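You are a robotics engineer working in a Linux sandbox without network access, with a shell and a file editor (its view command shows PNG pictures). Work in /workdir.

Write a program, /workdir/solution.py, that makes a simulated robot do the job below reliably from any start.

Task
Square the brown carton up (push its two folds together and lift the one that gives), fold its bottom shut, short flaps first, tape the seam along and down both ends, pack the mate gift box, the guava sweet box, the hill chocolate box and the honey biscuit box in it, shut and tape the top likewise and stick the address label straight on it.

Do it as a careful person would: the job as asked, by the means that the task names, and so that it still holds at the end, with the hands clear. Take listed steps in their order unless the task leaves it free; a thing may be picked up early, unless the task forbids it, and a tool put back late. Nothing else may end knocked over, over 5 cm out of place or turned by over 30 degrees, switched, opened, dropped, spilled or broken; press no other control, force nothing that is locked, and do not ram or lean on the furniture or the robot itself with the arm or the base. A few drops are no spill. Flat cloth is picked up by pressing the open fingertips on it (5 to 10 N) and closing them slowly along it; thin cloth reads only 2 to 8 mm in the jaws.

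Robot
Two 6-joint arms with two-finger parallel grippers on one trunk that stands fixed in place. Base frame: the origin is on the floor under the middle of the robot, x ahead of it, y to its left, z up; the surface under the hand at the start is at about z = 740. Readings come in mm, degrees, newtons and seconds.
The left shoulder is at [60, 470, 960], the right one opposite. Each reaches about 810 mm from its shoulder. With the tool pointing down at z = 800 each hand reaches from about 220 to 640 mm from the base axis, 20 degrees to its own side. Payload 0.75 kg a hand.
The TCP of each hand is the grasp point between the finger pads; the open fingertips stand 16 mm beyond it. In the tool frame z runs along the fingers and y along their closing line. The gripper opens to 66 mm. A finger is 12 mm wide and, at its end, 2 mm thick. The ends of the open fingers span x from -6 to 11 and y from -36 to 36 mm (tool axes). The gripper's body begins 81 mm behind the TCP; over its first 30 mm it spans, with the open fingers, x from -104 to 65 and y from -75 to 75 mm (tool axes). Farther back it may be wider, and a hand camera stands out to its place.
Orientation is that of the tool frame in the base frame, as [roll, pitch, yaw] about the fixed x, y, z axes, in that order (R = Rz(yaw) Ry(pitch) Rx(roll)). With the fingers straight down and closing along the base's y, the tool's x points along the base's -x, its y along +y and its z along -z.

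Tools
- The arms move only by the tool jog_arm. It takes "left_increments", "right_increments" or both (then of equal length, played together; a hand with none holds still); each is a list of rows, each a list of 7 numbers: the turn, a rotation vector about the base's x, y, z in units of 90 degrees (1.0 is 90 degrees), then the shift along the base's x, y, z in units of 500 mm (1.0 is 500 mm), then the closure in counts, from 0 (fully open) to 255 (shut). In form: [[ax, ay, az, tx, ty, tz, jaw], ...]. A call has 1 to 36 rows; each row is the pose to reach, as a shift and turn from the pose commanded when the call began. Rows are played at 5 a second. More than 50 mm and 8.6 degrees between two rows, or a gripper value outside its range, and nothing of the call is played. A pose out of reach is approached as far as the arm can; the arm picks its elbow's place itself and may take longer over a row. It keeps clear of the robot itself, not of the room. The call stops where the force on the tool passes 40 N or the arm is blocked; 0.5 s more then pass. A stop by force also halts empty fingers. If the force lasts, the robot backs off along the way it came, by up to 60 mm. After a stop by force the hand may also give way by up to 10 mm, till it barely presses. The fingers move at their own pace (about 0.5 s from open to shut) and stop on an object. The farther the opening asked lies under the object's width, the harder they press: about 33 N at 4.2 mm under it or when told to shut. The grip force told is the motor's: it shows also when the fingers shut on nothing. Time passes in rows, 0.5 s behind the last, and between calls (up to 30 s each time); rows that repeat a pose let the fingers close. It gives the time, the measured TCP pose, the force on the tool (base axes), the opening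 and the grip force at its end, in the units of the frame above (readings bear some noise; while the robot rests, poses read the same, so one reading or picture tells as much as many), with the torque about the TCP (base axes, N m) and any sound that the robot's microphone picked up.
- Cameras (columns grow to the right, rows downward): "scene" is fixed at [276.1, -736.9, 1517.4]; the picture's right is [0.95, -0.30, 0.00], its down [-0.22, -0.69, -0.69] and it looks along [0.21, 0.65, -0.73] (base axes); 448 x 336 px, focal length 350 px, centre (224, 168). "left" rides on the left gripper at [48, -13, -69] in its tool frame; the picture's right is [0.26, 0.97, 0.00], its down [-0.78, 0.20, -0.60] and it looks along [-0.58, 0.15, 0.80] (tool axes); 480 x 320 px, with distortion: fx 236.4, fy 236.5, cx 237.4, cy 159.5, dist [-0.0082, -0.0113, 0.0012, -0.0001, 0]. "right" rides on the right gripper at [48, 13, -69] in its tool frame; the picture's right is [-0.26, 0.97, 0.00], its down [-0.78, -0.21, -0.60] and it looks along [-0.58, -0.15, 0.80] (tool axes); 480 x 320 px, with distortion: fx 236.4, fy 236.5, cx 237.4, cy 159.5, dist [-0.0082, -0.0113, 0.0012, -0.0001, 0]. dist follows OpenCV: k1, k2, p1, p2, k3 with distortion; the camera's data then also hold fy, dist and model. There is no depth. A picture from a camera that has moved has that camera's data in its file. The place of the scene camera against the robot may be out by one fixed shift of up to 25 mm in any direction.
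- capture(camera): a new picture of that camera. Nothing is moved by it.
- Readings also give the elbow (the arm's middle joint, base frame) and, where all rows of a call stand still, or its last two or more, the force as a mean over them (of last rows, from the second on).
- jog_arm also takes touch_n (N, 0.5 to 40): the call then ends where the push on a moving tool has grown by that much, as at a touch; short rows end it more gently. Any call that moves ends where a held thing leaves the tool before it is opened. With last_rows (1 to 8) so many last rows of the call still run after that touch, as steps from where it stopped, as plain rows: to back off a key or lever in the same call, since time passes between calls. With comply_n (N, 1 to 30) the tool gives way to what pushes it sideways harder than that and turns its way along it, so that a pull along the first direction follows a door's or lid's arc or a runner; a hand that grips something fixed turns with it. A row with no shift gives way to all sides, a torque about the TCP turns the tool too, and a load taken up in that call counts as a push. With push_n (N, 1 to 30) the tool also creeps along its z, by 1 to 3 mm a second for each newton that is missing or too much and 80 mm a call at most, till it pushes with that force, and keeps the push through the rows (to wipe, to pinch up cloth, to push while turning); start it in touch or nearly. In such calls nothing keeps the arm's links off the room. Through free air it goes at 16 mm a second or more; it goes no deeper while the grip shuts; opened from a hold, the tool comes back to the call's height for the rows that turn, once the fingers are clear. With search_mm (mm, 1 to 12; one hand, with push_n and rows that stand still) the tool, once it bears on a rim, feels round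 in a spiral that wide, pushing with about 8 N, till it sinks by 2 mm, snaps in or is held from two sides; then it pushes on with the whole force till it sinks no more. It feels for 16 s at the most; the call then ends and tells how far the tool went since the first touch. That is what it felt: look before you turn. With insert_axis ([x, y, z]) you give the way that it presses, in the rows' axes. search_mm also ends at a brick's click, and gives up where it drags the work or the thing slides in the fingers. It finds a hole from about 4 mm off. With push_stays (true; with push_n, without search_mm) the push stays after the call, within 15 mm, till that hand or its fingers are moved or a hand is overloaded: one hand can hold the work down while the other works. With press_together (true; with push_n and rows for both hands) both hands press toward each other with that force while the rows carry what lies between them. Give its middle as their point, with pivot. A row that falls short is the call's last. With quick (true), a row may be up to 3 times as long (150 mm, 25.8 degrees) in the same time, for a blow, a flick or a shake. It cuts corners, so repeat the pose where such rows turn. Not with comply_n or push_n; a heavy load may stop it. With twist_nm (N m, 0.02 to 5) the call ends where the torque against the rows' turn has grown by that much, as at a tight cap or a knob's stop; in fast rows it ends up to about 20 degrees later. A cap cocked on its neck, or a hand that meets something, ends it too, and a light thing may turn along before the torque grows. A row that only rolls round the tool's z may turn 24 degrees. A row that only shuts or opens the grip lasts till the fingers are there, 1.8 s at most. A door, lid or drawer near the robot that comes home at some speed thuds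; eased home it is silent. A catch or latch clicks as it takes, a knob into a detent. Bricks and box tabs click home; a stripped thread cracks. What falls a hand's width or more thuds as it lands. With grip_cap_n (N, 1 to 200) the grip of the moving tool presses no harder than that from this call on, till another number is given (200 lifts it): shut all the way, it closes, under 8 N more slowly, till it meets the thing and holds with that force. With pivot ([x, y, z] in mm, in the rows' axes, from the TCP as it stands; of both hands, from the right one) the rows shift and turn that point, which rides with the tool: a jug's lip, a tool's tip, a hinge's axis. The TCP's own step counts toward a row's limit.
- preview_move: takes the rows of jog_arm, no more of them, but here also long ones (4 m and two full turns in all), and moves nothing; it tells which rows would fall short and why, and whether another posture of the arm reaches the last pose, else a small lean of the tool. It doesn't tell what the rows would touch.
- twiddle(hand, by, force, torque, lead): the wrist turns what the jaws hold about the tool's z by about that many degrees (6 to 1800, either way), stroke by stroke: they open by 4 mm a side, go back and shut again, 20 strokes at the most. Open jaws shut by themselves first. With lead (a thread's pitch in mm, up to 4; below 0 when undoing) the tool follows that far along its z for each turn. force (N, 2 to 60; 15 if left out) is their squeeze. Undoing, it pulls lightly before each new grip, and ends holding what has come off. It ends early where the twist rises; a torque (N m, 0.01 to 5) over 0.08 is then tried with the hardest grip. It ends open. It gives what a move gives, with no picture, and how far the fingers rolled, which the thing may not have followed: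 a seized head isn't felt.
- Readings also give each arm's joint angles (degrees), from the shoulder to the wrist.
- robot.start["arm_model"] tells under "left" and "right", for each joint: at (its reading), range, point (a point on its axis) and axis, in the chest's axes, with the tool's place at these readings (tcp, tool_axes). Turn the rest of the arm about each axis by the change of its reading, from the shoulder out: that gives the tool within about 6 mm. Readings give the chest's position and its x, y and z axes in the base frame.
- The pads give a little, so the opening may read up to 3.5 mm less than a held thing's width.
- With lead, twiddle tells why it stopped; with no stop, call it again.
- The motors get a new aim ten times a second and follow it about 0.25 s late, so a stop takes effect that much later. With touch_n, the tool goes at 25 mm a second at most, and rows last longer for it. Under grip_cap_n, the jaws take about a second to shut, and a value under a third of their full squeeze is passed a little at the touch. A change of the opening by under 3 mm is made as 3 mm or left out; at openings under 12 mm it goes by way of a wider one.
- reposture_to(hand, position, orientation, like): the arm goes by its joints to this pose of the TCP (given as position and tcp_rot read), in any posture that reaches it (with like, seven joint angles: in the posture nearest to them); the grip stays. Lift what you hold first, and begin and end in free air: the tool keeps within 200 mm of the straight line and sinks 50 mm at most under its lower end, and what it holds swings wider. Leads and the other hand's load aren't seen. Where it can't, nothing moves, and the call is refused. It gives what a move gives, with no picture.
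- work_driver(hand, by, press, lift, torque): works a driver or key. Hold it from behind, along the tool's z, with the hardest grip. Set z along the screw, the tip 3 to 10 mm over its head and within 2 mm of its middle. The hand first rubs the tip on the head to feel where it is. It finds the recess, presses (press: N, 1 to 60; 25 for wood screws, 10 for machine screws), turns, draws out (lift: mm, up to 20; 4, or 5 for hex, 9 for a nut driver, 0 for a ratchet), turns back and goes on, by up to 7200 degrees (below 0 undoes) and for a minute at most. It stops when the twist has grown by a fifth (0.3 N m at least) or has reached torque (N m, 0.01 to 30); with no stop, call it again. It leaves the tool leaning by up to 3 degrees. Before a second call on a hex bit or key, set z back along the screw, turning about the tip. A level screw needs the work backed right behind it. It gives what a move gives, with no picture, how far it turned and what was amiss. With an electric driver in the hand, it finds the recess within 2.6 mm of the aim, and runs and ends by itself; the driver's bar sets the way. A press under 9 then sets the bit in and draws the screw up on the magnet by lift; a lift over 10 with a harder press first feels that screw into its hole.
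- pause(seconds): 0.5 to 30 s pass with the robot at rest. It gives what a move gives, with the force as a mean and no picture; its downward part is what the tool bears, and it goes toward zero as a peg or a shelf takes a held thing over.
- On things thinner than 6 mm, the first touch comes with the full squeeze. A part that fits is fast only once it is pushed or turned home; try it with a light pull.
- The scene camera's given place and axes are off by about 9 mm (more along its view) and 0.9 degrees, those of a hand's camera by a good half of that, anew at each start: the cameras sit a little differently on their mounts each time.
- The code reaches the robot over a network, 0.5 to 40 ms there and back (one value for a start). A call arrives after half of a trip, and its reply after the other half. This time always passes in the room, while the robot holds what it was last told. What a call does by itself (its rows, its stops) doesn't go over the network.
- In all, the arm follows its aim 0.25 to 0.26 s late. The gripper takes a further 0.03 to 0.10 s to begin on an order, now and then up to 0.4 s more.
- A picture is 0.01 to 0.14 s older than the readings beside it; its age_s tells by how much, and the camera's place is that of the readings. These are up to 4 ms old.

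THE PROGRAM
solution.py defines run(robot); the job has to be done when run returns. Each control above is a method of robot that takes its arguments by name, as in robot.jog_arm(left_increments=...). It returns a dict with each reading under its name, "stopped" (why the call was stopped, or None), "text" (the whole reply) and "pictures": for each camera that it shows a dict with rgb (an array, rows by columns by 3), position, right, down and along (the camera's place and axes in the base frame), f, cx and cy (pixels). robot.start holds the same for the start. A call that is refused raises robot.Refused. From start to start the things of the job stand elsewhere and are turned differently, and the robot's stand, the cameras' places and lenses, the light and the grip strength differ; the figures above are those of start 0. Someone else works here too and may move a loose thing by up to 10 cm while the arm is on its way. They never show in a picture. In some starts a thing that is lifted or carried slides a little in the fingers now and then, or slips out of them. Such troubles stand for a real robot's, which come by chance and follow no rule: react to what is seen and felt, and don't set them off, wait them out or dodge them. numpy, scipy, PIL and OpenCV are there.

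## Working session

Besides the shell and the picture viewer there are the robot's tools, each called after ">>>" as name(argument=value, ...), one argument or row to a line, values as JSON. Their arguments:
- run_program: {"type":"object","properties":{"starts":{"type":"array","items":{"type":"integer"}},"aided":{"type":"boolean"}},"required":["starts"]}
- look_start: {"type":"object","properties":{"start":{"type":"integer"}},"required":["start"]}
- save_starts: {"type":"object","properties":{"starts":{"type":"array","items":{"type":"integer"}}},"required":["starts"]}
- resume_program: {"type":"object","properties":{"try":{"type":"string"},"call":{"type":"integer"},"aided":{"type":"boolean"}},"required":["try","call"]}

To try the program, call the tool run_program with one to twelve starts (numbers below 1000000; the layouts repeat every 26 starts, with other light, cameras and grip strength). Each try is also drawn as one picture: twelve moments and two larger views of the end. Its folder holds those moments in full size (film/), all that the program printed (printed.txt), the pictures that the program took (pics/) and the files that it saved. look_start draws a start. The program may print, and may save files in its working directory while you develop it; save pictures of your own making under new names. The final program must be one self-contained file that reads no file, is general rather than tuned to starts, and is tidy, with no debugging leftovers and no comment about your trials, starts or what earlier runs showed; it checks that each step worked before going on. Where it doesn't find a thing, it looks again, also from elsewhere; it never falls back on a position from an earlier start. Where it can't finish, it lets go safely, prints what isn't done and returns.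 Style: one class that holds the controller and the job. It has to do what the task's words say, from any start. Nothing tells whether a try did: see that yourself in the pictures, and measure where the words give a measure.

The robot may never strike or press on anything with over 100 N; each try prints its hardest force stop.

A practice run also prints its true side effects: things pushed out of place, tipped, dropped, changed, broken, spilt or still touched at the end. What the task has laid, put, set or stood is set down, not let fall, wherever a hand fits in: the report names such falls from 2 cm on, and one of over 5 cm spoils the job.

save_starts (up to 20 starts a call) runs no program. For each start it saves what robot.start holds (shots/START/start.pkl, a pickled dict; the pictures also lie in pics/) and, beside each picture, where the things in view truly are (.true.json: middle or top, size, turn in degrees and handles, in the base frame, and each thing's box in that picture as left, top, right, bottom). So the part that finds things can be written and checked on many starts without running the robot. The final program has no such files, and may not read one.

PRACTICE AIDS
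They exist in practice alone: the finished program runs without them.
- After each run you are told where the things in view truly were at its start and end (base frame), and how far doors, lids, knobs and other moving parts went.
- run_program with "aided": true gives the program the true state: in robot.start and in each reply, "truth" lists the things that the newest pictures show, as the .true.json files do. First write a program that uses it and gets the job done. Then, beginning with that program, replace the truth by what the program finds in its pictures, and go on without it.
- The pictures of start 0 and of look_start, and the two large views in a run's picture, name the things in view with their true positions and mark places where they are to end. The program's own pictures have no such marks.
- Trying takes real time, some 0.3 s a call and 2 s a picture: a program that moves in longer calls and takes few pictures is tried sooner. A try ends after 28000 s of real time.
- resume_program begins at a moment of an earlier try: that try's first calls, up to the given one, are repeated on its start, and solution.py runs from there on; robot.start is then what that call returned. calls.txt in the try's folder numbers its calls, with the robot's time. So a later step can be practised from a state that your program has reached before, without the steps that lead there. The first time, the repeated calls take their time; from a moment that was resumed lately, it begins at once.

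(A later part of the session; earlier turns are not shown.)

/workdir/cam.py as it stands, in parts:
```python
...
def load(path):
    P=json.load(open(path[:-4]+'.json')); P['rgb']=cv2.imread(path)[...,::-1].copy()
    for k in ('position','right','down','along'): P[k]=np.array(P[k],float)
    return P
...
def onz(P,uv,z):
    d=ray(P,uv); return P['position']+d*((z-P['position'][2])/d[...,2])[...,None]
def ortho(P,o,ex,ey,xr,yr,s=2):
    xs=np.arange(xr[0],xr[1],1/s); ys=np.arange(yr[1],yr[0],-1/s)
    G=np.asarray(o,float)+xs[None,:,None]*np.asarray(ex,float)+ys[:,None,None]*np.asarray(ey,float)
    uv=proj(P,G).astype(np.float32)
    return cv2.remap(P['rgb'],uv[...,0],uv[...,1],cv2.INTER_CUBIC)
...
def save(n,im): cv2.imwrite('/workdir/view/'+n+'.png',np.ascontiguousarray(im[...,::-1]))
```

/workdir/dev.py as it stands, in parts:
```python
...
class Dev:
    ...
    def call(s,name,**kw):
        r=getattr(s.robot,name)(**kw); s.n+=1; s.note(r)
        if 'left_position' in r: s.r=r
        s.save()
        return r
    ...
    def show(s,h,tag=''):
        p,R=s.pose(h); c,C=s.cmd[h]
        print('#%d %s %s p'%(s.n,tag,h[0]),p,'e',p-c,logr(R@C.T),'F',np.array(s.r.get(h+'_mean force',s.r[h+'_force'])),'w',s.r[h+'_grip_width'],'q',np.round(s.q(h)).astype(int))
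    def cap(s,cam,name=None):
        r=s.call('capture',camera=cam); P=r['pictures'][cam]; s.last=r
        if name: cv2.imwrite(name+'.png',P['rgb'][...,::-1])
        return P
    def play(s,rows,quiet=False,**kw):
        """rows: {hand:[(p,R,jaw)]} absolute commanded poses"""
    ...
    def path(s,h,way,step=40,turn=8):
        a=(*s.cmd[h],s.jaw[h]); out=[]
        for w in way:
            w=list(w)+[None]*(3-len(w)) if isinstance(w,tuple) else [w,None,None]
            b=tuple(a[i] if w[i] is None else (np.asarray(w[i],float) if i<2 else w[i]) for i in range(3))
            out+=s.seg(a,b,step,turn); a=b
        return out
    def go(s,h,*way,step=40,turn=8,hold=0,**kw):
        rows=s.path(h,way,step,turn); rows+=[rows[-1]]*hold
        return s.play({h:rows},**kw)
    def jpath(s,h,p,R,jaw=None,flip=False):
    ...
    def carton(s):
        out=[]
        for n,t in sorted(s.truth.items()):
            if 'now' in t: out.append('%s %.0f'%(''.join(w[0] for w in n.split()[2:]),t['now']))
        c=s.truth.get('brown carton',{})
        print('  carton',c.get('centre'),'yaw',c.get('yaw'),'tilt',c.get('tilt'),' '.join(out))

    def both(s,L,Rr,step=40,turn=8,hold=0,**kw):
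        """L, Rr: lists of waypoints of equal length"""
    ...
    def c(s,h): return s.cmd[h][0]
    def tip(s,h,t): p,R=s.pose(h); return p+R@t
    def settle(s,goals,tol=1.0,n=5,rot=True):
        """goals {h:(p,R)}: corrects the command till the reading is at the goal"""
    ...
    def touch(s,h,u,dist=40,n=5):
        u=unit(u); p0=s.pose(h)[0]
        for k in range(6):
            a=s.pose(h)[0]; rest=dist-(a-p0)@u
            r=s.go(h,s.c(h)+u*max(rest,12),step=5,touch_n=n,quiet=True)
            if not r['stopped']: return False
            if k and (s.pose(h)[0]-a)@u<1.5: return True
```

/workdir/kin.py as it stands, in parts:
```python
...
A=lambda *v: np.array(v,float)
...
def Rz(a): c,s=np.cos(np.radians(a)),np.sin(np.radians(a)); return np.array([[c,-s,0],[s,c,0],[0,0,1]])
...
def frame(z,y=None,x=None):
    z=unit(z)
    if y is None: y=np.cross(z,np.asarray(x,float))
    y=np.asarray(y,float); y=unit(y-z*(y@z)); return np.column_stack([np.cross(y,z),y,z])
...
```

View /workdir/view/a.png

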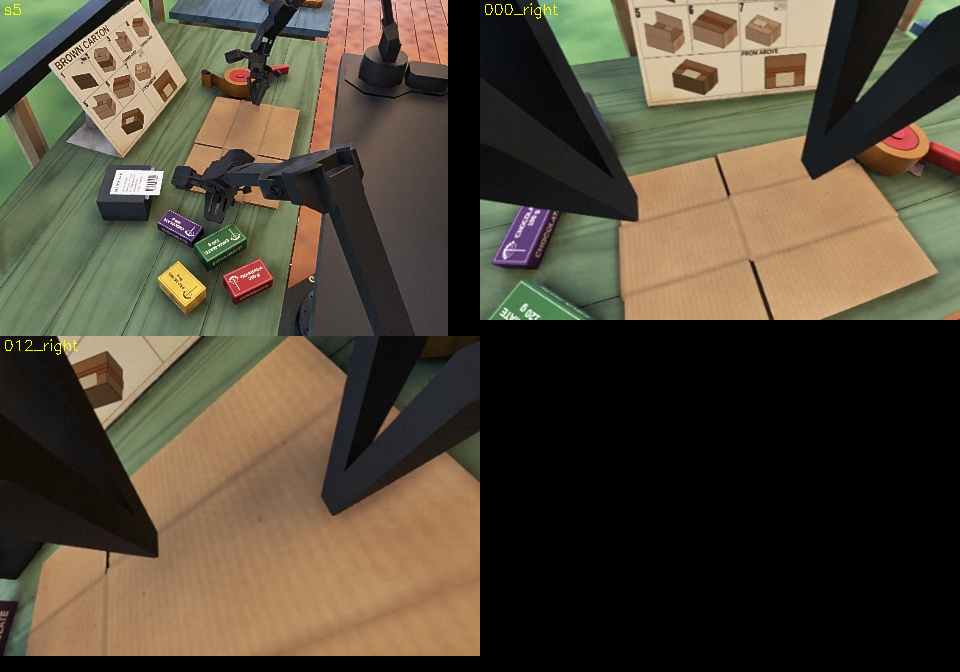

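```bash
cd /workdir; python3 - <<'EOF'
from cam import *
from kin import *
ims=[]
xr=(-100,900); yr=(-900,600)
for s in range(26):
    P=load(f'shots/{s}/pics/000_scene.png')
    im=ortho(P,A(0,0,750),-Y,X,(-600,900),(50,900),0.26)
    cv2.putText(im,str(s),(2,im.shape[0]-4),0,0.5,(255,255,0),1)
    for x in (200,400,600): v=int((900-x)*.26); im[v,::3]=255
    for y in (-600,-300,0,300): u=int((600-y)*.26); im[::3,u]=255
    ims.append(im)
ims+=[ims[0]*0]*4
save('a',np.vstack([np.hstack(ims[i:i+5]) for i in range(0,30,5)]))
P=load('shots/0/pics/000_scene.png')
for z in (820,833,845): print(z,onz(P,[[108,80],[137,335],[101,48]],z).round())
P=load('shots/16/pics/000_scene.png')
for z in (820,833,845): print(z,onz(P,[[100,335],[412,88]],z).round())
P=load('shots/13/pics/000_scene.png')
for z in (820,833,845): print(z,onz(P,[[300,335],[340,75]],z).round())
EOF
```

```text
820 [[ 212.  434.  820.]
 [ 188. -473.  820.]
 [ 205.  683.  820.]]
833 [[ 213.  413.  833.]
 [ 189. -478.  833.]
 [ 206.  657.  833.]]
845 [[ 214.  392.  845.]
 [ 191. -482.  845.]
 [ 208.  632.  845.]]
820 [[ 175.  389.  820.]
 [ 205. -533.  820.]]
833 [[ 168.  390.  833.]
 [ 197. -514.  833.]]
845 [[ 161.  392.  845.]
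 [ 190. -495.  845.]]
820 [[ 193.  373.  820.]
 [ 173. -489.  820.]]
833 [[ 194.  379.  833.]
 [ 175. -467.  833.]]
845 [[ 195.  384.  845.]
 [ 176. -446.  845.]]
```

View /workdir/view/a.png

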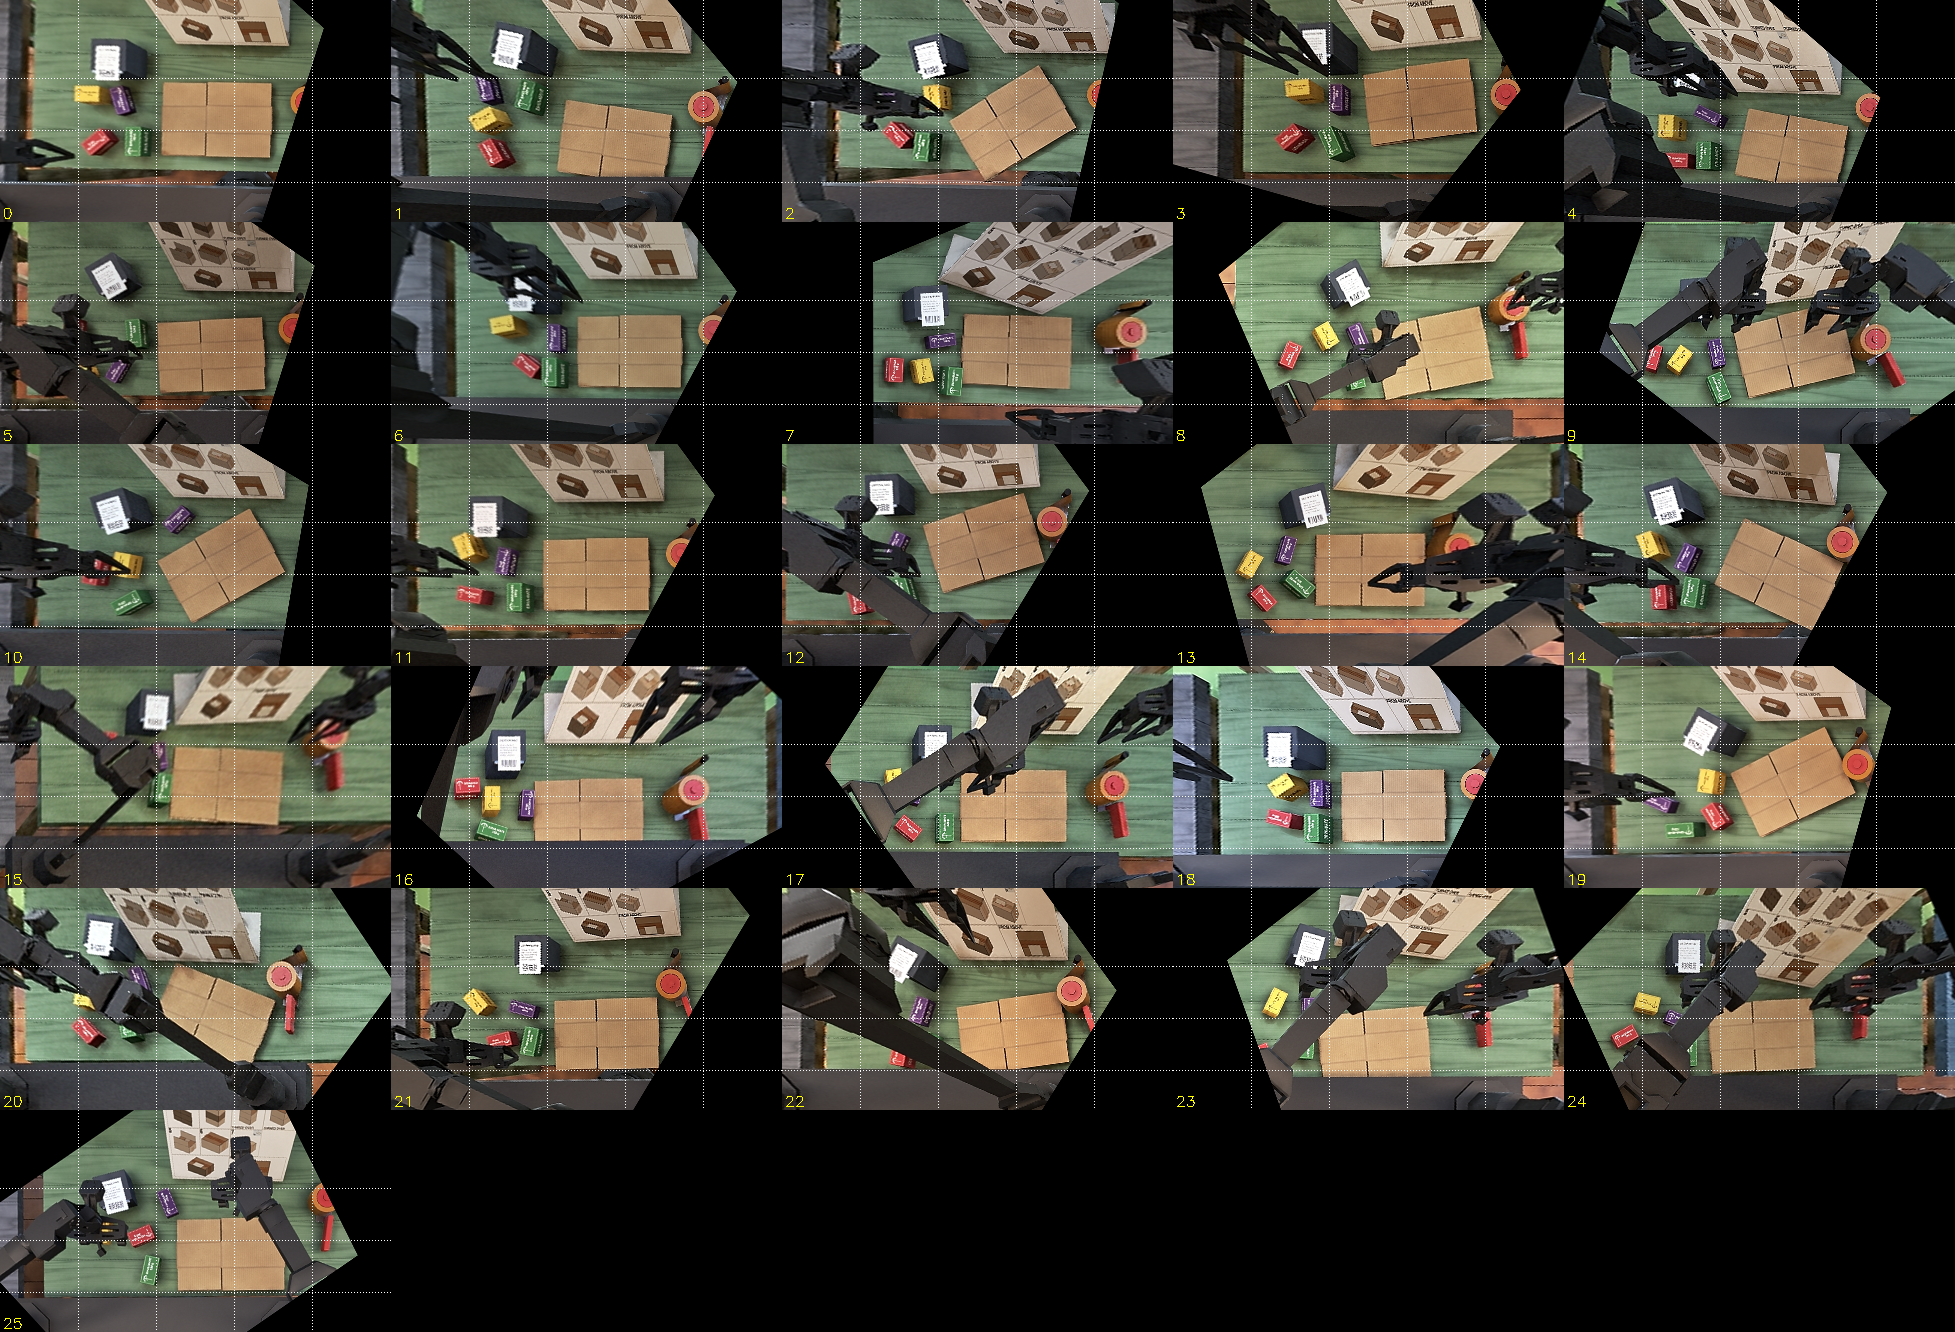

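```bash
cd /workdir; cat > solution.py <<'EOF'
import sys; sys.path.insert(0,'/workdir')
from dev import *
def tilt(t): return frame(A(0,np.sin(np.radians(t)),-np.cos(np.radians(t))),Y)
def run(robot):
    d=Dev(robot)
    B=Rz(3); o=A(335,-102,0)+B@A(0,120,0); W=lambda x,y,z:o+B@A(x,y,z)
    RL=B@tilt(-28); RR=B@tilt(35)
    tipL=A(0,0,16); tipR=A(0,-33,16)
    d.play({'right':d.jpath('right',W(2,-422,790)-RR@tipR,RR,0),'left':d.jpath('left',W(3,9,790)-RL@tipL,RL,255)},quiet=True)
    d.both([d.c('left')-Z*32],[d.c('right')-Z*32],step=10,quiet=True)
    for h,t in (('left',tipL),('right',tipR)):
        d.touch(h,-Z); print('tip',d.tip(h,t))
    pr=d.tip('right',tipR); pr[2]+=8.5
    d.go('right',d.c('right')+Z*12,quiet=True)
    d.settle({'right':(pr-RR@tipR,RR)},rot=False,tol=2)
    d.go('left',d.c('left')+A(-6,-8,-2))
    d.go('right',d.c('right')+B@A(-3,60,0),step=8); d.show('left')
    d.cap('right'); d.carton()
    c0=d.c('right')+RR@tipR; pre=c0[1]-d.tip('right',tipR)[1]; print('pre',pre)
    for phi,pl in ((5,pre),(8,pre),(15,20),(30,10),(50,10),(70,10)):
        a=np.radians(phi); Rk=B@tilt(35+min(15,phi/2))
        d.go('right',(c0+B@A(0,170*(1-np.cos(a))+pl-pre,170*np.sin(a)-6)-Rk@tipR,Rk),step=6,hold=1)
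        d.cap('scene','s%d'%phi); d.carton()
    d.go('left',d.c('left')+A(0,90,80))
    d.cap('scene','t0'); d.carton()
    for phi in (90,110,130):
        a=np.radians(phi); Rk=B@tilt(50-(phi-70)/2)
        d.go('right',(c0+B@A(0,170*(1-np.cos(a))+5-pre,170*np.sin(a)-10)-Rk@tipR,Rk),step=6,hold=1)
        d.cap('scene','t%d'%phi); d.carton()
    d.go('right',d.c('right')+A(0,-100,90),step=8,hold=2)
    d.cap('scene','u0'); d.carton()
    d.call('pause',seconds=5)
    d.cap('scene','u1'); d.carton()
EOF
```

```text
(no output)
```

>>> run_program(
  starts=[24],
  aided=true,
)

```text
start 24: the program ran to its end; ended at 50 s after 37 calls; force stops 0; side effects: none; picture: runs/013_start24/film.png
truly, at the start (base frame, mm): brown carton middle [335.0, -102.0, 742.0], turned -87.0 degrees; mate gift box middle [271.0, 113.0, 760.0], turned 0.0 degrees; brown carton inside top [290.0, -104.0, 828.0], turned -87.0 degrees; guava sweet box middle [335.0, 355.0, 757.0], turned -62.0 degrees; hill chocolate box middle [397.0, 147.0, 753.0], turned -112.0 degrees; honey biscuit box middle [459.0, 270.0, 760.0], turned 76.0 degrees; address label middle [607.0, 130.0, 815.0], turned -91.0 degrees; brown carton left wall middle [333.0, -67.0, 749.0], turned to 2.0 degrees (shut 90.0, open 0.0); brown carton left bottom flap middle [243.0, -71.0, 749.0], turned to 0.0 degrees (shut 90.0, open 0.0); brown carton left top flap middle [423.0, -62.0, 749.0], turned to 0.0 degrees (shut 90.0, open 0.0); brown carton front bottom flap middle [241.0, -106.0, 742.0], turned to 0.0 degrees (shut 90.0, open 0.0); brown carton front top flap middle [429.0, -97.0, 742.0], turned to 0.0 degrees (shut 90.0, open 0.0); brown carton back wall middle [343.0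, -271.0, 752.0], turned to 178.0 degrees (shut 90.0, open 0.0); brown carton back bottom flap middle [250.0, -276.0, 752.0], turned to 0.0 degrees (shut 90.0, open 0.0); brown carton back top flap middle [437.0, -267.0, 752.0], turned to 0.0 degrees (shut 90.0, open 0.0); label feeder middle [633.0, 129.0, 777.0], turned -91.0 degrees
truly, at the end (base frame, mm): brown carton middle [341.0, -98.0, 742.0], turned -84.0 degrees; mate gift box middle [271.0, 113.0, 760.0], turned 0.0 degrees; brown carton inside top [297.0, -103.0, 829.0], turned -84.0 degrees; guava sweet box middle [335.0, 355.0, 757.0], turned -62.0 degrees; hill chocolate box middle [397.0, 147.0, 753.0], turned -112.0 degrees; honey biscuit box middle [459.0, 270.0, 760.0], turned 76.0 degrees; address label middle [607.0, 130.0, 815.0], turned -91.0 degrees; brown carton left wall middle [338.0, -64.0, 749.0], turned to 2.0 degrees (shut 90.0, open 0.0); brown carton left top flap middle [427.0, -55.0, 748.0], turned to 0.3 degrees (shut 90.0, open 0.0); brown carton left bottom flap middle [248.0, -72.0, 748.0], turned to 0.3 degrees (shut 90.0, open 0.0); brown carton back wall middle [358.0, -268.0, 752.0], turned to 178.0 degrees (shut 90.0, open 0.0); brown carton front top flap middle [434.0, -89.0, 742.0], turned to -0.0 degrees (shut 90.0, open 0.0); brown carton back bottom flap middle [265.0, -277.0, 751.0], turned to 0.3 degrees (shut 90.0, open 0.0); brown carton front bottom flap middle [248.0, -108.0, 742.0], turned to 0.0 degrees (shut 90.0, open 0.0); brown carton back top flap middle [451.0, -258.0, 751.0], turned to 0.4 degrees (shut 90.0, open 0.0); label feeder middle [633.0, 129.0, 777.0], turned -91.0 degrees
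truly, parts that move: brown carton left wall turns from 90 (shut) to 0 (open) degrees: 2 at the start, 2 to 2 on the way, 2 at the end; brown carton left bottom flap turns from 90 (shut) to 0 (open) degrees: 0 at the start, 0 to 0.3 on the way, 0.3 at the end; brown carton left top flap turns from 90 (shut) to 0 (open) degrees: 0 at the start, 0 to 0.3 on the way, 0.3 at the end; brown carton front bottom flap turns from 90 (shut) to 0 (open) degrees: 0 at the start, 0 to 0.1 on the way, 0 at the end; brown carton front top flap turns from 90 (shut) to 0 (open) degrees: 0 at the start, 0 to 0 on the way, -0 at the end; brown carton back wall turns from 90 (shut) to 0 (open) degrees: 178 at the start, 178 to 178 on the way, 178 at the end; brown carton back bottom flap turns from 90 (shut) to 0 (open) degrees: 0 at the start, 0 to 0.3 on the way, 0.3 at the end; brown carton back top flap turns from 90 (shut) to 0 (open) degrees: 0 at the start, 0 to 0.4 on the way, 0.4 at the end
n [338.0, -97.0, 747.0] yaw -86.0 tilt 1 bbf 0 btf 0 bw 178 fbf 0 ftf 0 lbf 0 ltf 0 lw 2 rtf -0
#18  r p [ 351.1 -371.   814.8] e [  4.9 -22.9  -6.1] [-1.2 -0.7 -2.8] F [  0.1 -15.3  -3.4] w 66.1 q [ -6  18 134  57  51 -53]
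  carton [335.0, -97.0, 753.0] yaw -87.0 tilt 4 bbf 0 btf 0 bw 178 fbf 0 ftf 0 lbf 0 ltf 0 lw 2 rtf -0
#20  r p [ 355.1 -370.   857.3] e [  9.  -24.3  -6. ] [-1.6 -1.1 -3.5] F [  4.1 -18.5   0.3] w 66.1 q [-10  13 132  58  61 -52]
  carton [336.0, -96.0, 765.0] yaw -87.0 tilt 10 bbf 0 btf 0 bw 178 fbf 0 ftf 0 lbf 0 ltf 0 lw 2 rtf -0
  STOP stopped in row 11 (right hand): the arm was blocked (hand on something outside); the commanded pose is now the measured one
   ['stops so far: 1']
#22  r p [ 368.7 -359.6  899.9] e [0. 0. 0.] [0. 0. 0.] F [-0.6 -0.1  2.3] w 66.1 q [ -7   6 131  58  61 -43]
  carton [341.0, -99.0, 745.0] yaw -84.0 tilt 2 bbf 0 btf 0 bw 178 fbf 0 ftf 0 lbf 0 ltf 0 lw 2 rtf 0
   ['stops so far: 1']
#24  r p [ 339.  -260.8  930.2] e [-2.5 -4.1 -7.9] [-0.6  1.3 -0.3] F [ 0.2 -1.6 -3.4] w 66.1 q [ 11   2 129  61  60 -29]
  carton [341.0, -98.0, 742.0] yaw -84.0 tilt 0 bbf 0 btf 0 bw 178 fbf 0 ftf -0 lbf 0 ltf 0 lw 2 rtf 0
   ['stops so far: 1']
#26  l p [326.9 120.  828.1] e [ 2.   3.5 -1.3] [0.1 0.2 0.5] F [ 4.1 -5.  -3.4] w 0.0 q [ 44  20 116  41  29  14]
  carton [341.0, -98.0, 742.0] yaw -84.0 tilt 0 bbf 0 btf 0 bw 178 fbf 0 ftf -0 lbf 0 ltf 0 lw 2 rtf 0
   ['stops so far: 1']
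#28  r p [ 334.5 -201.7  937.2] e [-3.9 -4.1 -5. ] [-0.6  0.3 -0.1] F [-4.1 -2.7 -0.4] w 66.1 q [ 27   1 122  49  50  -7]
  carton [341.0, -98.0, 742.0] yaw -84.0 tilt 0 bbf 0 btf 0 bw 178 fbf 0 ftf -0 lbf 0 ltf 0 lw 2 rtf 0
   ['stops so far: 1']
#30  r p [ 333.9 -139.4  924.1] e [-1.1 -5.4 -4.8] [-0.6  0.7 -0.2] F [-3.8 -3.1 -1. ] w 66.1 q [ 40   9 111  33  47  17]
  carton [341.0, -98.0, 742.0] yaw -84.0 tilt 0 bbf 0 btf 0 bw 178 fbf 0 ftf -0 lbf 0 ltf 0 lw 2 rtf 0
   ['stops so far: 1']
#32  r p [331.8 -83.1 889.2] e [-0.3 -5.1 -6.1] [-1.   0.3 -0.1] F [-3.8 -4.4 -0.2] w 66.1 q [49 20 98 18 49 36]
  carton [341.0, -98.0, 742.0] yaw -84.0 tilt 0 bbf 0 btf 0 bw 178 fbf 0 ftf -0 lbf 0 ltf 0 lw 2 rtf 0
   ['stops so far: 1']
#34  r p [ 330.6 -176.4  977.6] e [-1.5  1.6 -7.7] [-1.   0.8  0.1] F [ 4.4  4.8 -0.1] w 66.1 q [ 40   3 105  18  63  30]
  carton [341.0, -98.0, 742.0] yaw -84.0 tilt 0 bbf 0 btf 0 bw 178 fbf 0 ftf -0 lbf 0 ltf 0 lw 2 rtf 0
  carton [341.0, -98.0, 742.0] yaw -84.0 tilt 0 bbf 0 btf 0 bw 178 fbf 0 ftf -0 lbf 0 ltf 0 lw 2 rtf 0
```

```bash
cd /workdir; ls; cat kin.py; cat dev.py; cat solution.py
```

```text
__pycache__
cam.py
dev.py
fric.py
kin.py
mont.py
pics
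runs
shots
solution.py
start0
tr.py
view
vw.py
import numpy as np
from scipy.spatial.transform import Rotation as Rot
A=lambda *v: np.array(v,float)
X,Y,Z=np.eye(3)
SIDE={'left':-1,'right':1}
LO=A(-175,-104,2,-175,-105,-175); HI=A(175,70,178,175,126,175)
def rpy(a): return Rot.from_euler('xyz',a,degrees=True).as_matrix()
def torpy(R): return Rot.from_matrix(R).as_euler('xyz',degrees=True)
def rv(v): return Rot.from_rotvec(np.radians(np.asarray(v,float))).as_matrix()
def logr(R): return np.degrees(Rot.from_matrix(R).as_rotvec())
def Rx(a): c,s=np.cos(np.radians(a)),np.sin(np.radians(a)); return np.array([[1,0,0],[0,c,-s],[0,s,c]])
def Ry(a): c,s=np.cos(np.radians(a)),np.sin(np.radians(a)); return np.array([[c,0,s],[0,1,0],[-s,0,c]])
def Rz(a): c,s=np.cos(np.radians(a)),np.sin(np.radians(a)); return np.array([[c,-s,0],[s,c,0],[0,0,1]])
def unit(v):
    v=np.asarray(v,float); return v/np.linalg.norm(v)
def frame(z,y=None,x=None):
    z=unit(z)
    if y is None: y=np.cross(z,np.asarray(x,float))
    y=np.asarray(y,float); y=unit(y-z*(y@z)); return np.column_stack([np.cross(y,z),y,z])
def wrap(a): return (a+180)%360-180
L1=np.hypot(300,60); OFF=np.degrees(np.arctan2(60,300)); L2=300.; L3=199.7
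def shoulder(h): return A(60,-470*SIDE[h],960)
def fk(h,q,full=False):
    s=SIDE[h]; B=Rz(s*q[0]); E=shoulder(h)+B@Ry(q[1]+OFF)@Z*L1
    F=B@Ry(q[1]+q[2]); W=E+F@Z*L2
    R=F@Rz(s*q[3])@Ry(q[4])@Rz(s*q[5]); p=W+R@Z*L3
    return (p,R,E,W) if full else (p,R)
def ik(h,p,R,flip=False):
    s=SIDE[h]; W=np.asarray(p,float)-R@Z*L3-shoulder(h)
    az=np.degrees(np.arctan2(W[1],W[0])); r=np.hypot(W[0],W[1]); d=np.linalg.norm(W)
    c=(d*d-L1*L1-L2*L2)/(2*L1*L2)
    if abs(c)>1: return None
    bend=np.arccos(c); a=np.degrees(np.arctan2(r,W[2])-np.arctan2(L2*np.sin(bend),L1+L2*np.cos(bend)))
    q2=a-OFF; q3=np.degrees(bend)+OFF
    M=(Rz(az)@Ry(q2+q3)).T@R
    q5=np.degrees(np.arccos(np.clip(M[2,2],-1,1))); q4=np.degrees(np.arctan2(M[1,2],M[0,2])); q6=np.degrees(np.arctan2(M[2,1],-M[2,0]))
    if flip: q4,q5,q6=wrap(q4+180),-q5,wrap(q6+180)
    return A(s*az,q2,q3,s*q4,q5,s*q6)
def margin(q): return -99 if q is None else min((q-LO).min(),(HI-q).min())
if __name__=='__main__':
    import pickle
    for s in (0,5,9):
      d=pickle.load(open(f'shots/{s}/start.pkl','rb'))
      for h in SIDE:
        q=np.delete(d[h+'_joint angles'],2); p,R=fk(h,q)
        print(np.round(p-d[h+'_position'],1),np.round(logr(R@rpy(d[h+'_tcp_rot']).T),2),np.round(ik(h,d[h+'_position'],rpy(d[h+'_tcp_rot']))-q,2))
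import re, glob, os, sys, time, pickle, json
import numpy as np, cv2
from kin import *
np.set_printoptions(precision=1,suppress=True,linewidth=200)
class Dev:
    def __init__(s,robot,src=None):
        s.robot=robot; s.r=robot.start; s.n=0
        s.truth={}
        if src:
            st=pickle.load(open(glob.glob('/workdir/runs/%03d_*/state.pkl'%src[0])[0],'rb'))
            s.hist={k:v for k,v in st.items() if k<=src[1]}
            s.n=src[1]; s.cmd,s.jaw,s.r=pickle.loads(st[src[1]])
        else:
            s.hist={}
            s.cmd={h:s.pose(h) for h in SIDE}; s.jaw={h:0 for h in SIDE}
        s.note(robot.start)
    def note(s,r):
        for t in r.get('truth',[]) or []: s.truth[t['name']]=t
    def save(s):
        s.hist[s.n]=pickle.dumps((s.cmd,s.jaw,{k:v for k,v in s.r.items() if k not in('pictures','truth','text')}))
        pickle.dump(s.hist,open('state.pkl','wb'))
    def call(s,name,**kw):
        r=getattr(s.robot,name)(**kw); s.n+=1; s.note(r)
        if 'left_position' in r: s.r=r
        s.save()
        return r
    def pose(s,h): return np.array(s.r[h+'_position'],float),rpy(s.r[h+'_tcp_rot'])
    def q(s,h): return np.delete(s.r[h+'_joint angles'],2)
    def show(s,h,tag=''):
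        p,R=s.pose(h); c,C=s.cmd[h]
        print('#%d %s %s p'%(s.n,tag,h[0]),p,'e',p-c,logr(R@C.T),'F',np.array(s.r.get(h+'_mean force',s.r[h+'_force'])),'w',s.r[h+'_grip_width'],'q',np.round(s.q(h)).astype(int))
    def cap(s,cam,name=None):
        r=s.call('capture',camera=cam); P=r['pictures'][cam]; s.last=r
        if name: cv2.imwrite(name+'.png',P['rgb'][...,::-1])
        return P
    def play(s,rows,quiet=False,**kw):
        """rows: {hand:[(p,R,jaw)]} absolute commanded poses"""
        n=max(len(v) for v in rows.values())
        rows={h:list(v)+[v[-1]]*(n-len(v)) for h,v in rows.items()}
        for a in range(0,n,36):
            args={}; c0=dict(s.cmd)
            for h,v in rows.items():
                c,C=s.cmd[h]
                args[h+'_increments']=[[*map(float,logr(R@C.T)/90),*map(float,(p-c)/500),float(j)] for p,R,j in v[a:a+36]]
            r=s.call('jog_arm',**args,**kw)
            for h,v in rows.items():
                p,R,j=v[a:a+36][-1]; s.cmd[h]=(p,R); s.jaw[h]=j
            if r['stopped']:
                if not(quiet and 'as was asked' in r['stopped']): print('  STOP',r['stopped'].replace("the commanded pose now lies on the row's line, as far along as the tool got",'~').replace('the force on the tool changed by as much as was asked','touch'))
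                for h,v in rows.items():
                    P=np.array([c0[h][0]]+[w[0] for w in v[a:a+36]]); Rs=[c0[h][1]]+[w[1] for w in v[a:a+36]]
                    m=re.search(r'row (\d+)',r['stopped']); k=int(m.group(1)) if m else len(P)-1
                    k=min(k,len(P)-1); u=P[k]-P[k-1]; p=s.pose(h)[0]
                    if "row's line" in r['stopped']:
                        s.cmd[h]=(P[k-1]+u*((p-P[k-1])@u/max(u@u,1e-6)),Rs[k])
                    else: s.cmd[h]=s.pose(h)
            extra=[l for l in r['text'].split('\n') if not l.startswith(('left_','right_','chest','time_s','left joints','right joints','stopped in'))]
            if extra: print('  ',extra)
            s.save()
            if r['stopped']: break
        if not quiet:
            for h in rows: s.show(h)
        return r
    def seg(s,a,b,step=40,turn=8,n=None):
        (p,R,j),(p2,R2,j2)=a,b
        w=logr(R2@R.T)
        if n is None: n=max(1,int(np.ceil(max(np.linalg.norm(p2-p)/step,np.linalg.norm(w)/turn))))
        return [(p+(p2-p)*k/n,rv(w*k/n)@R,j2) for k in range(1,n+1)]
    def path(s,h,way,step=40,turn=8):
        a=(*s.cmd[h],s.jaw[h]); out=[]
        for w in way:
            w=list(w)+[None]*(3-len(w)) if isinstance(w,tuple) else [w,None,None]
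            b=tuple(a[i] if w[i] is None else (np.asarray(w[i],float) if i<2 else w[i]) for i in range(3))
            out+=s.seg(a,b,step,turn); a=b
        return out
    def go(s,h,*way,step=40,turn=8,hold=0,**kw):
        rows=s.path(h,way,step,turn); rows+=[rows[-1]]*hold
        return s.play({h:rows},**kw)
    def jpath(s,h,p,R,jaw=None,flip=False):
        q0=s.q(h); q0i=ik(h,*s.cmd[h],flip=q0[4]<0)
        if q0i is not None and np.abs(q0i-q0).max()<30: q0=q0i
        q1=ik(h,p,R,flip)
        if margin(q1)<0: print('  UNREACHABLE',h,p,q1)
        j=s.jaw[h] if jaw is None else jaw
        for n in range(1,200):
            P=[s.cmd[h]]+[fk(h,q0+(q1-q0)*k/n) for k in range(1,n+1)]
            if all(np.linalg.norm(a[0]-b[0])<48 and np.linalg.norm(logr(a[1]@b[1].T))<8.3 for a,b in zip(P,P[1:])): break
        return [(a,b,j) for a,b in P[1:]]
    def jgo(s,h,p,R,jaw=None,flip=False,hold=0,**kw):
        rows=s.jpath(h,np.asarray(p,float),R,jaw,flip); rows+=[rows[-1]]*hold
        return s.play({h:rows},**kw)
    def grip(s,h,j,n=3,**kw):
        return s.play({h:[(*s.cmd[h],j)]*n},**kw)
    def lookpose(s,h,eye,at,up=None,tilt=18,roll=0):
        """tool pose whose camera is at eye and sees 'at' tilt degrees off the tool's z"""
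        d=unit(np.asarray(at,float)-eye)
        if up is None: up=shoulder(h)-eye; up[2]=-400
        R=frame(d,x=up)@Rz(roll)@Ry(tilt)
        return np.asarray(eye,float)-R@A(48,13*SIDE[h],-69),R
    def carton(s):
        out=[]
        for n,t in sorted(s.truth.items()):
            if 'now' in t: out.append('%s %.0f'%(''.join(w[0] for w in n.split()[2:]),t['now']))
        c=s.truth.get('brown carton',{})
        print('  carton',c.get('centre'),'yaw',c.get('yaw'),'tilt',c.get('tilt'),' '.join(out))

    def both(s,L,Rr,step=40,turn=8,hold=0,**kw):
        """L, Rr: lists of waypoints of equal length"""
        rows={'left':[],'right':[]}; a={h:(*s.cmd[h],s.jaw[h]) for h in rows}
        for wl,wr in zip(L,Rr):
            b={}
            for h,w in (('left',wl),('right',wr)):
                w=list(w)+[None]*(3-len(w)) if isinstance(w,tuple) else [w,None,None]
                b[h]=tuple(a[h][i] if w[i] is None else (np.asarray(w[i],float) if i<2 else w[i]) for i in range(3))
            n=max(len(s.seg(a[h],b[h],step,turn)) for h in rows)
            for h in rows: rows[h]+=s.seg(a[h],b[h],n=n)
            a=b
        for h in rows: rows[h]+=[rows[h][-1]]*hold
        return s.play(rows,**kw)
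    def c(s,h): return s.cmd[h][0]
    def tip(s,h,t): p,R=s.pose(h); return p+R@t
    def settle(s,goals,tol=1.0,n=5,rot=True):
        """goals {h:(p,R)}: corrects the command till the reading is at the goal"""
        for k in range(n):
            rows={}; bad=False
            for h,(p,R) in goals.items():
                m,M=s.pose(h); c,C=s.cmd[h]; e=p-m; w=logr(R@M.T)*rot
                bad|=np.linalg.norm(e)>tol
                rows[h]=s.seg((c,C,s.jaw[h]),(c+e,rv(w)@C,s.jaw[h]))
            print('   settle',{h[0]:goals[h][0]-s.pose(h)[0] for h in goals})
            if not bad: return
            s.play(rows,quiet=True)
    def touch(s,h,u,dist=40,n=5):
        u=unit(u); p0=s.pose(h)[0]
        for k in range(6):
            a=s.pose(h)[0]; rest=dist-(a-p0)@u
            r=s.go(h,s.c(h)+u*max(rest,12),step=5,touch_n=n,quiet=True)
            if not r['stopped']: return False
            if k and (s.pose(h)[0]-a)@u<1.5: return True
import sys; sys.path.insert(0,'/workdir')
from dev import *
def tilt(t): return frame(A(0,np.sin(np.radians(t)),-np.cos(np.radians(t))),Y)
def run(robot):
    d=Dev(robot)
    B=Rz(3); o=A(335,-102,0)+B@A(0,120,0); W=lambda x,y,z:o+B@A(x,y,z)
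    RL=B@tilt(-28); RR=B@tilt(35)
    tipL=A(0,0,16); tipR=A(0,-33,16)
    d.play({'right':d.jpath('right',W(2,-422,790)-RR@tipR,RR,0),'left':d.jpath('left',W(3,9,790)-RL@tipL,RL,255)},quiet=True)
    d.both([d.c('left')-Z*32],[d.c('right')-Z*32],step=10,quiet=True)
    for h,t in (('left',tipL),('right',tipR)):
        d.touch(h,-Z); print('tip',d.tip(h,t))
    pr=d.tip('right',tipR); pr[2]+=8.5
    d.go('right',d.c('right')+Z*12,quiet=True)
    d.settle({'right':(pr-RR@tipR,RR)},rot=False,tol=2)
    d.go('left',d.c('left')+A(-6,-8,-2))
    d.go('right',d.c('right')+B@A(-3,60,0),step=8); d.show('left')
    d.cap('right'); d.carton()
    c0=d.c('right')+RR@tipR; pre=c0[1]-d.tip('right',tipR)[1]; print('pre',pre)
    for phi,pl in ((5,pre),(8,pre),(15,20),(30,10),(50,10),(70,10)):
        a=np.radians(phi); Rk=B@tilt(35+min(15,phi/2))
        d.go('right',(c0+B@A(0,170*(1-np.cos(a))+pl-pre,170*np.sin(a)-6)-Rk@tipR,Rk),step=6,hold=1)
        d.cap('scene','s%d'%phi); d.carton()
    d.go('left',d.c('left')+A(0,90,80))
    d.cap('scene','t0'); d.carton()
    for phi in (90,110,130):
        a=np.radians(phi); Rk=B@tilt(50-(phi-70)/2)
        d.go('right',(c0+B@A(0,170*(1-np.cos(a))+5-pre,170*np.sin(a)-10)-Rk@tipR,Rk),step=6,hold=1)
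        d.cap('scene','t%d'%phi); d.carton()
    d.go('right',d.c('right')+A(0,-100,90),step=8,hold=2)
    d.cap('scene','u0'); d.carton()
    d.call('pause',seconds=5)
    d.cap('scene','u1'); d.carton()
```

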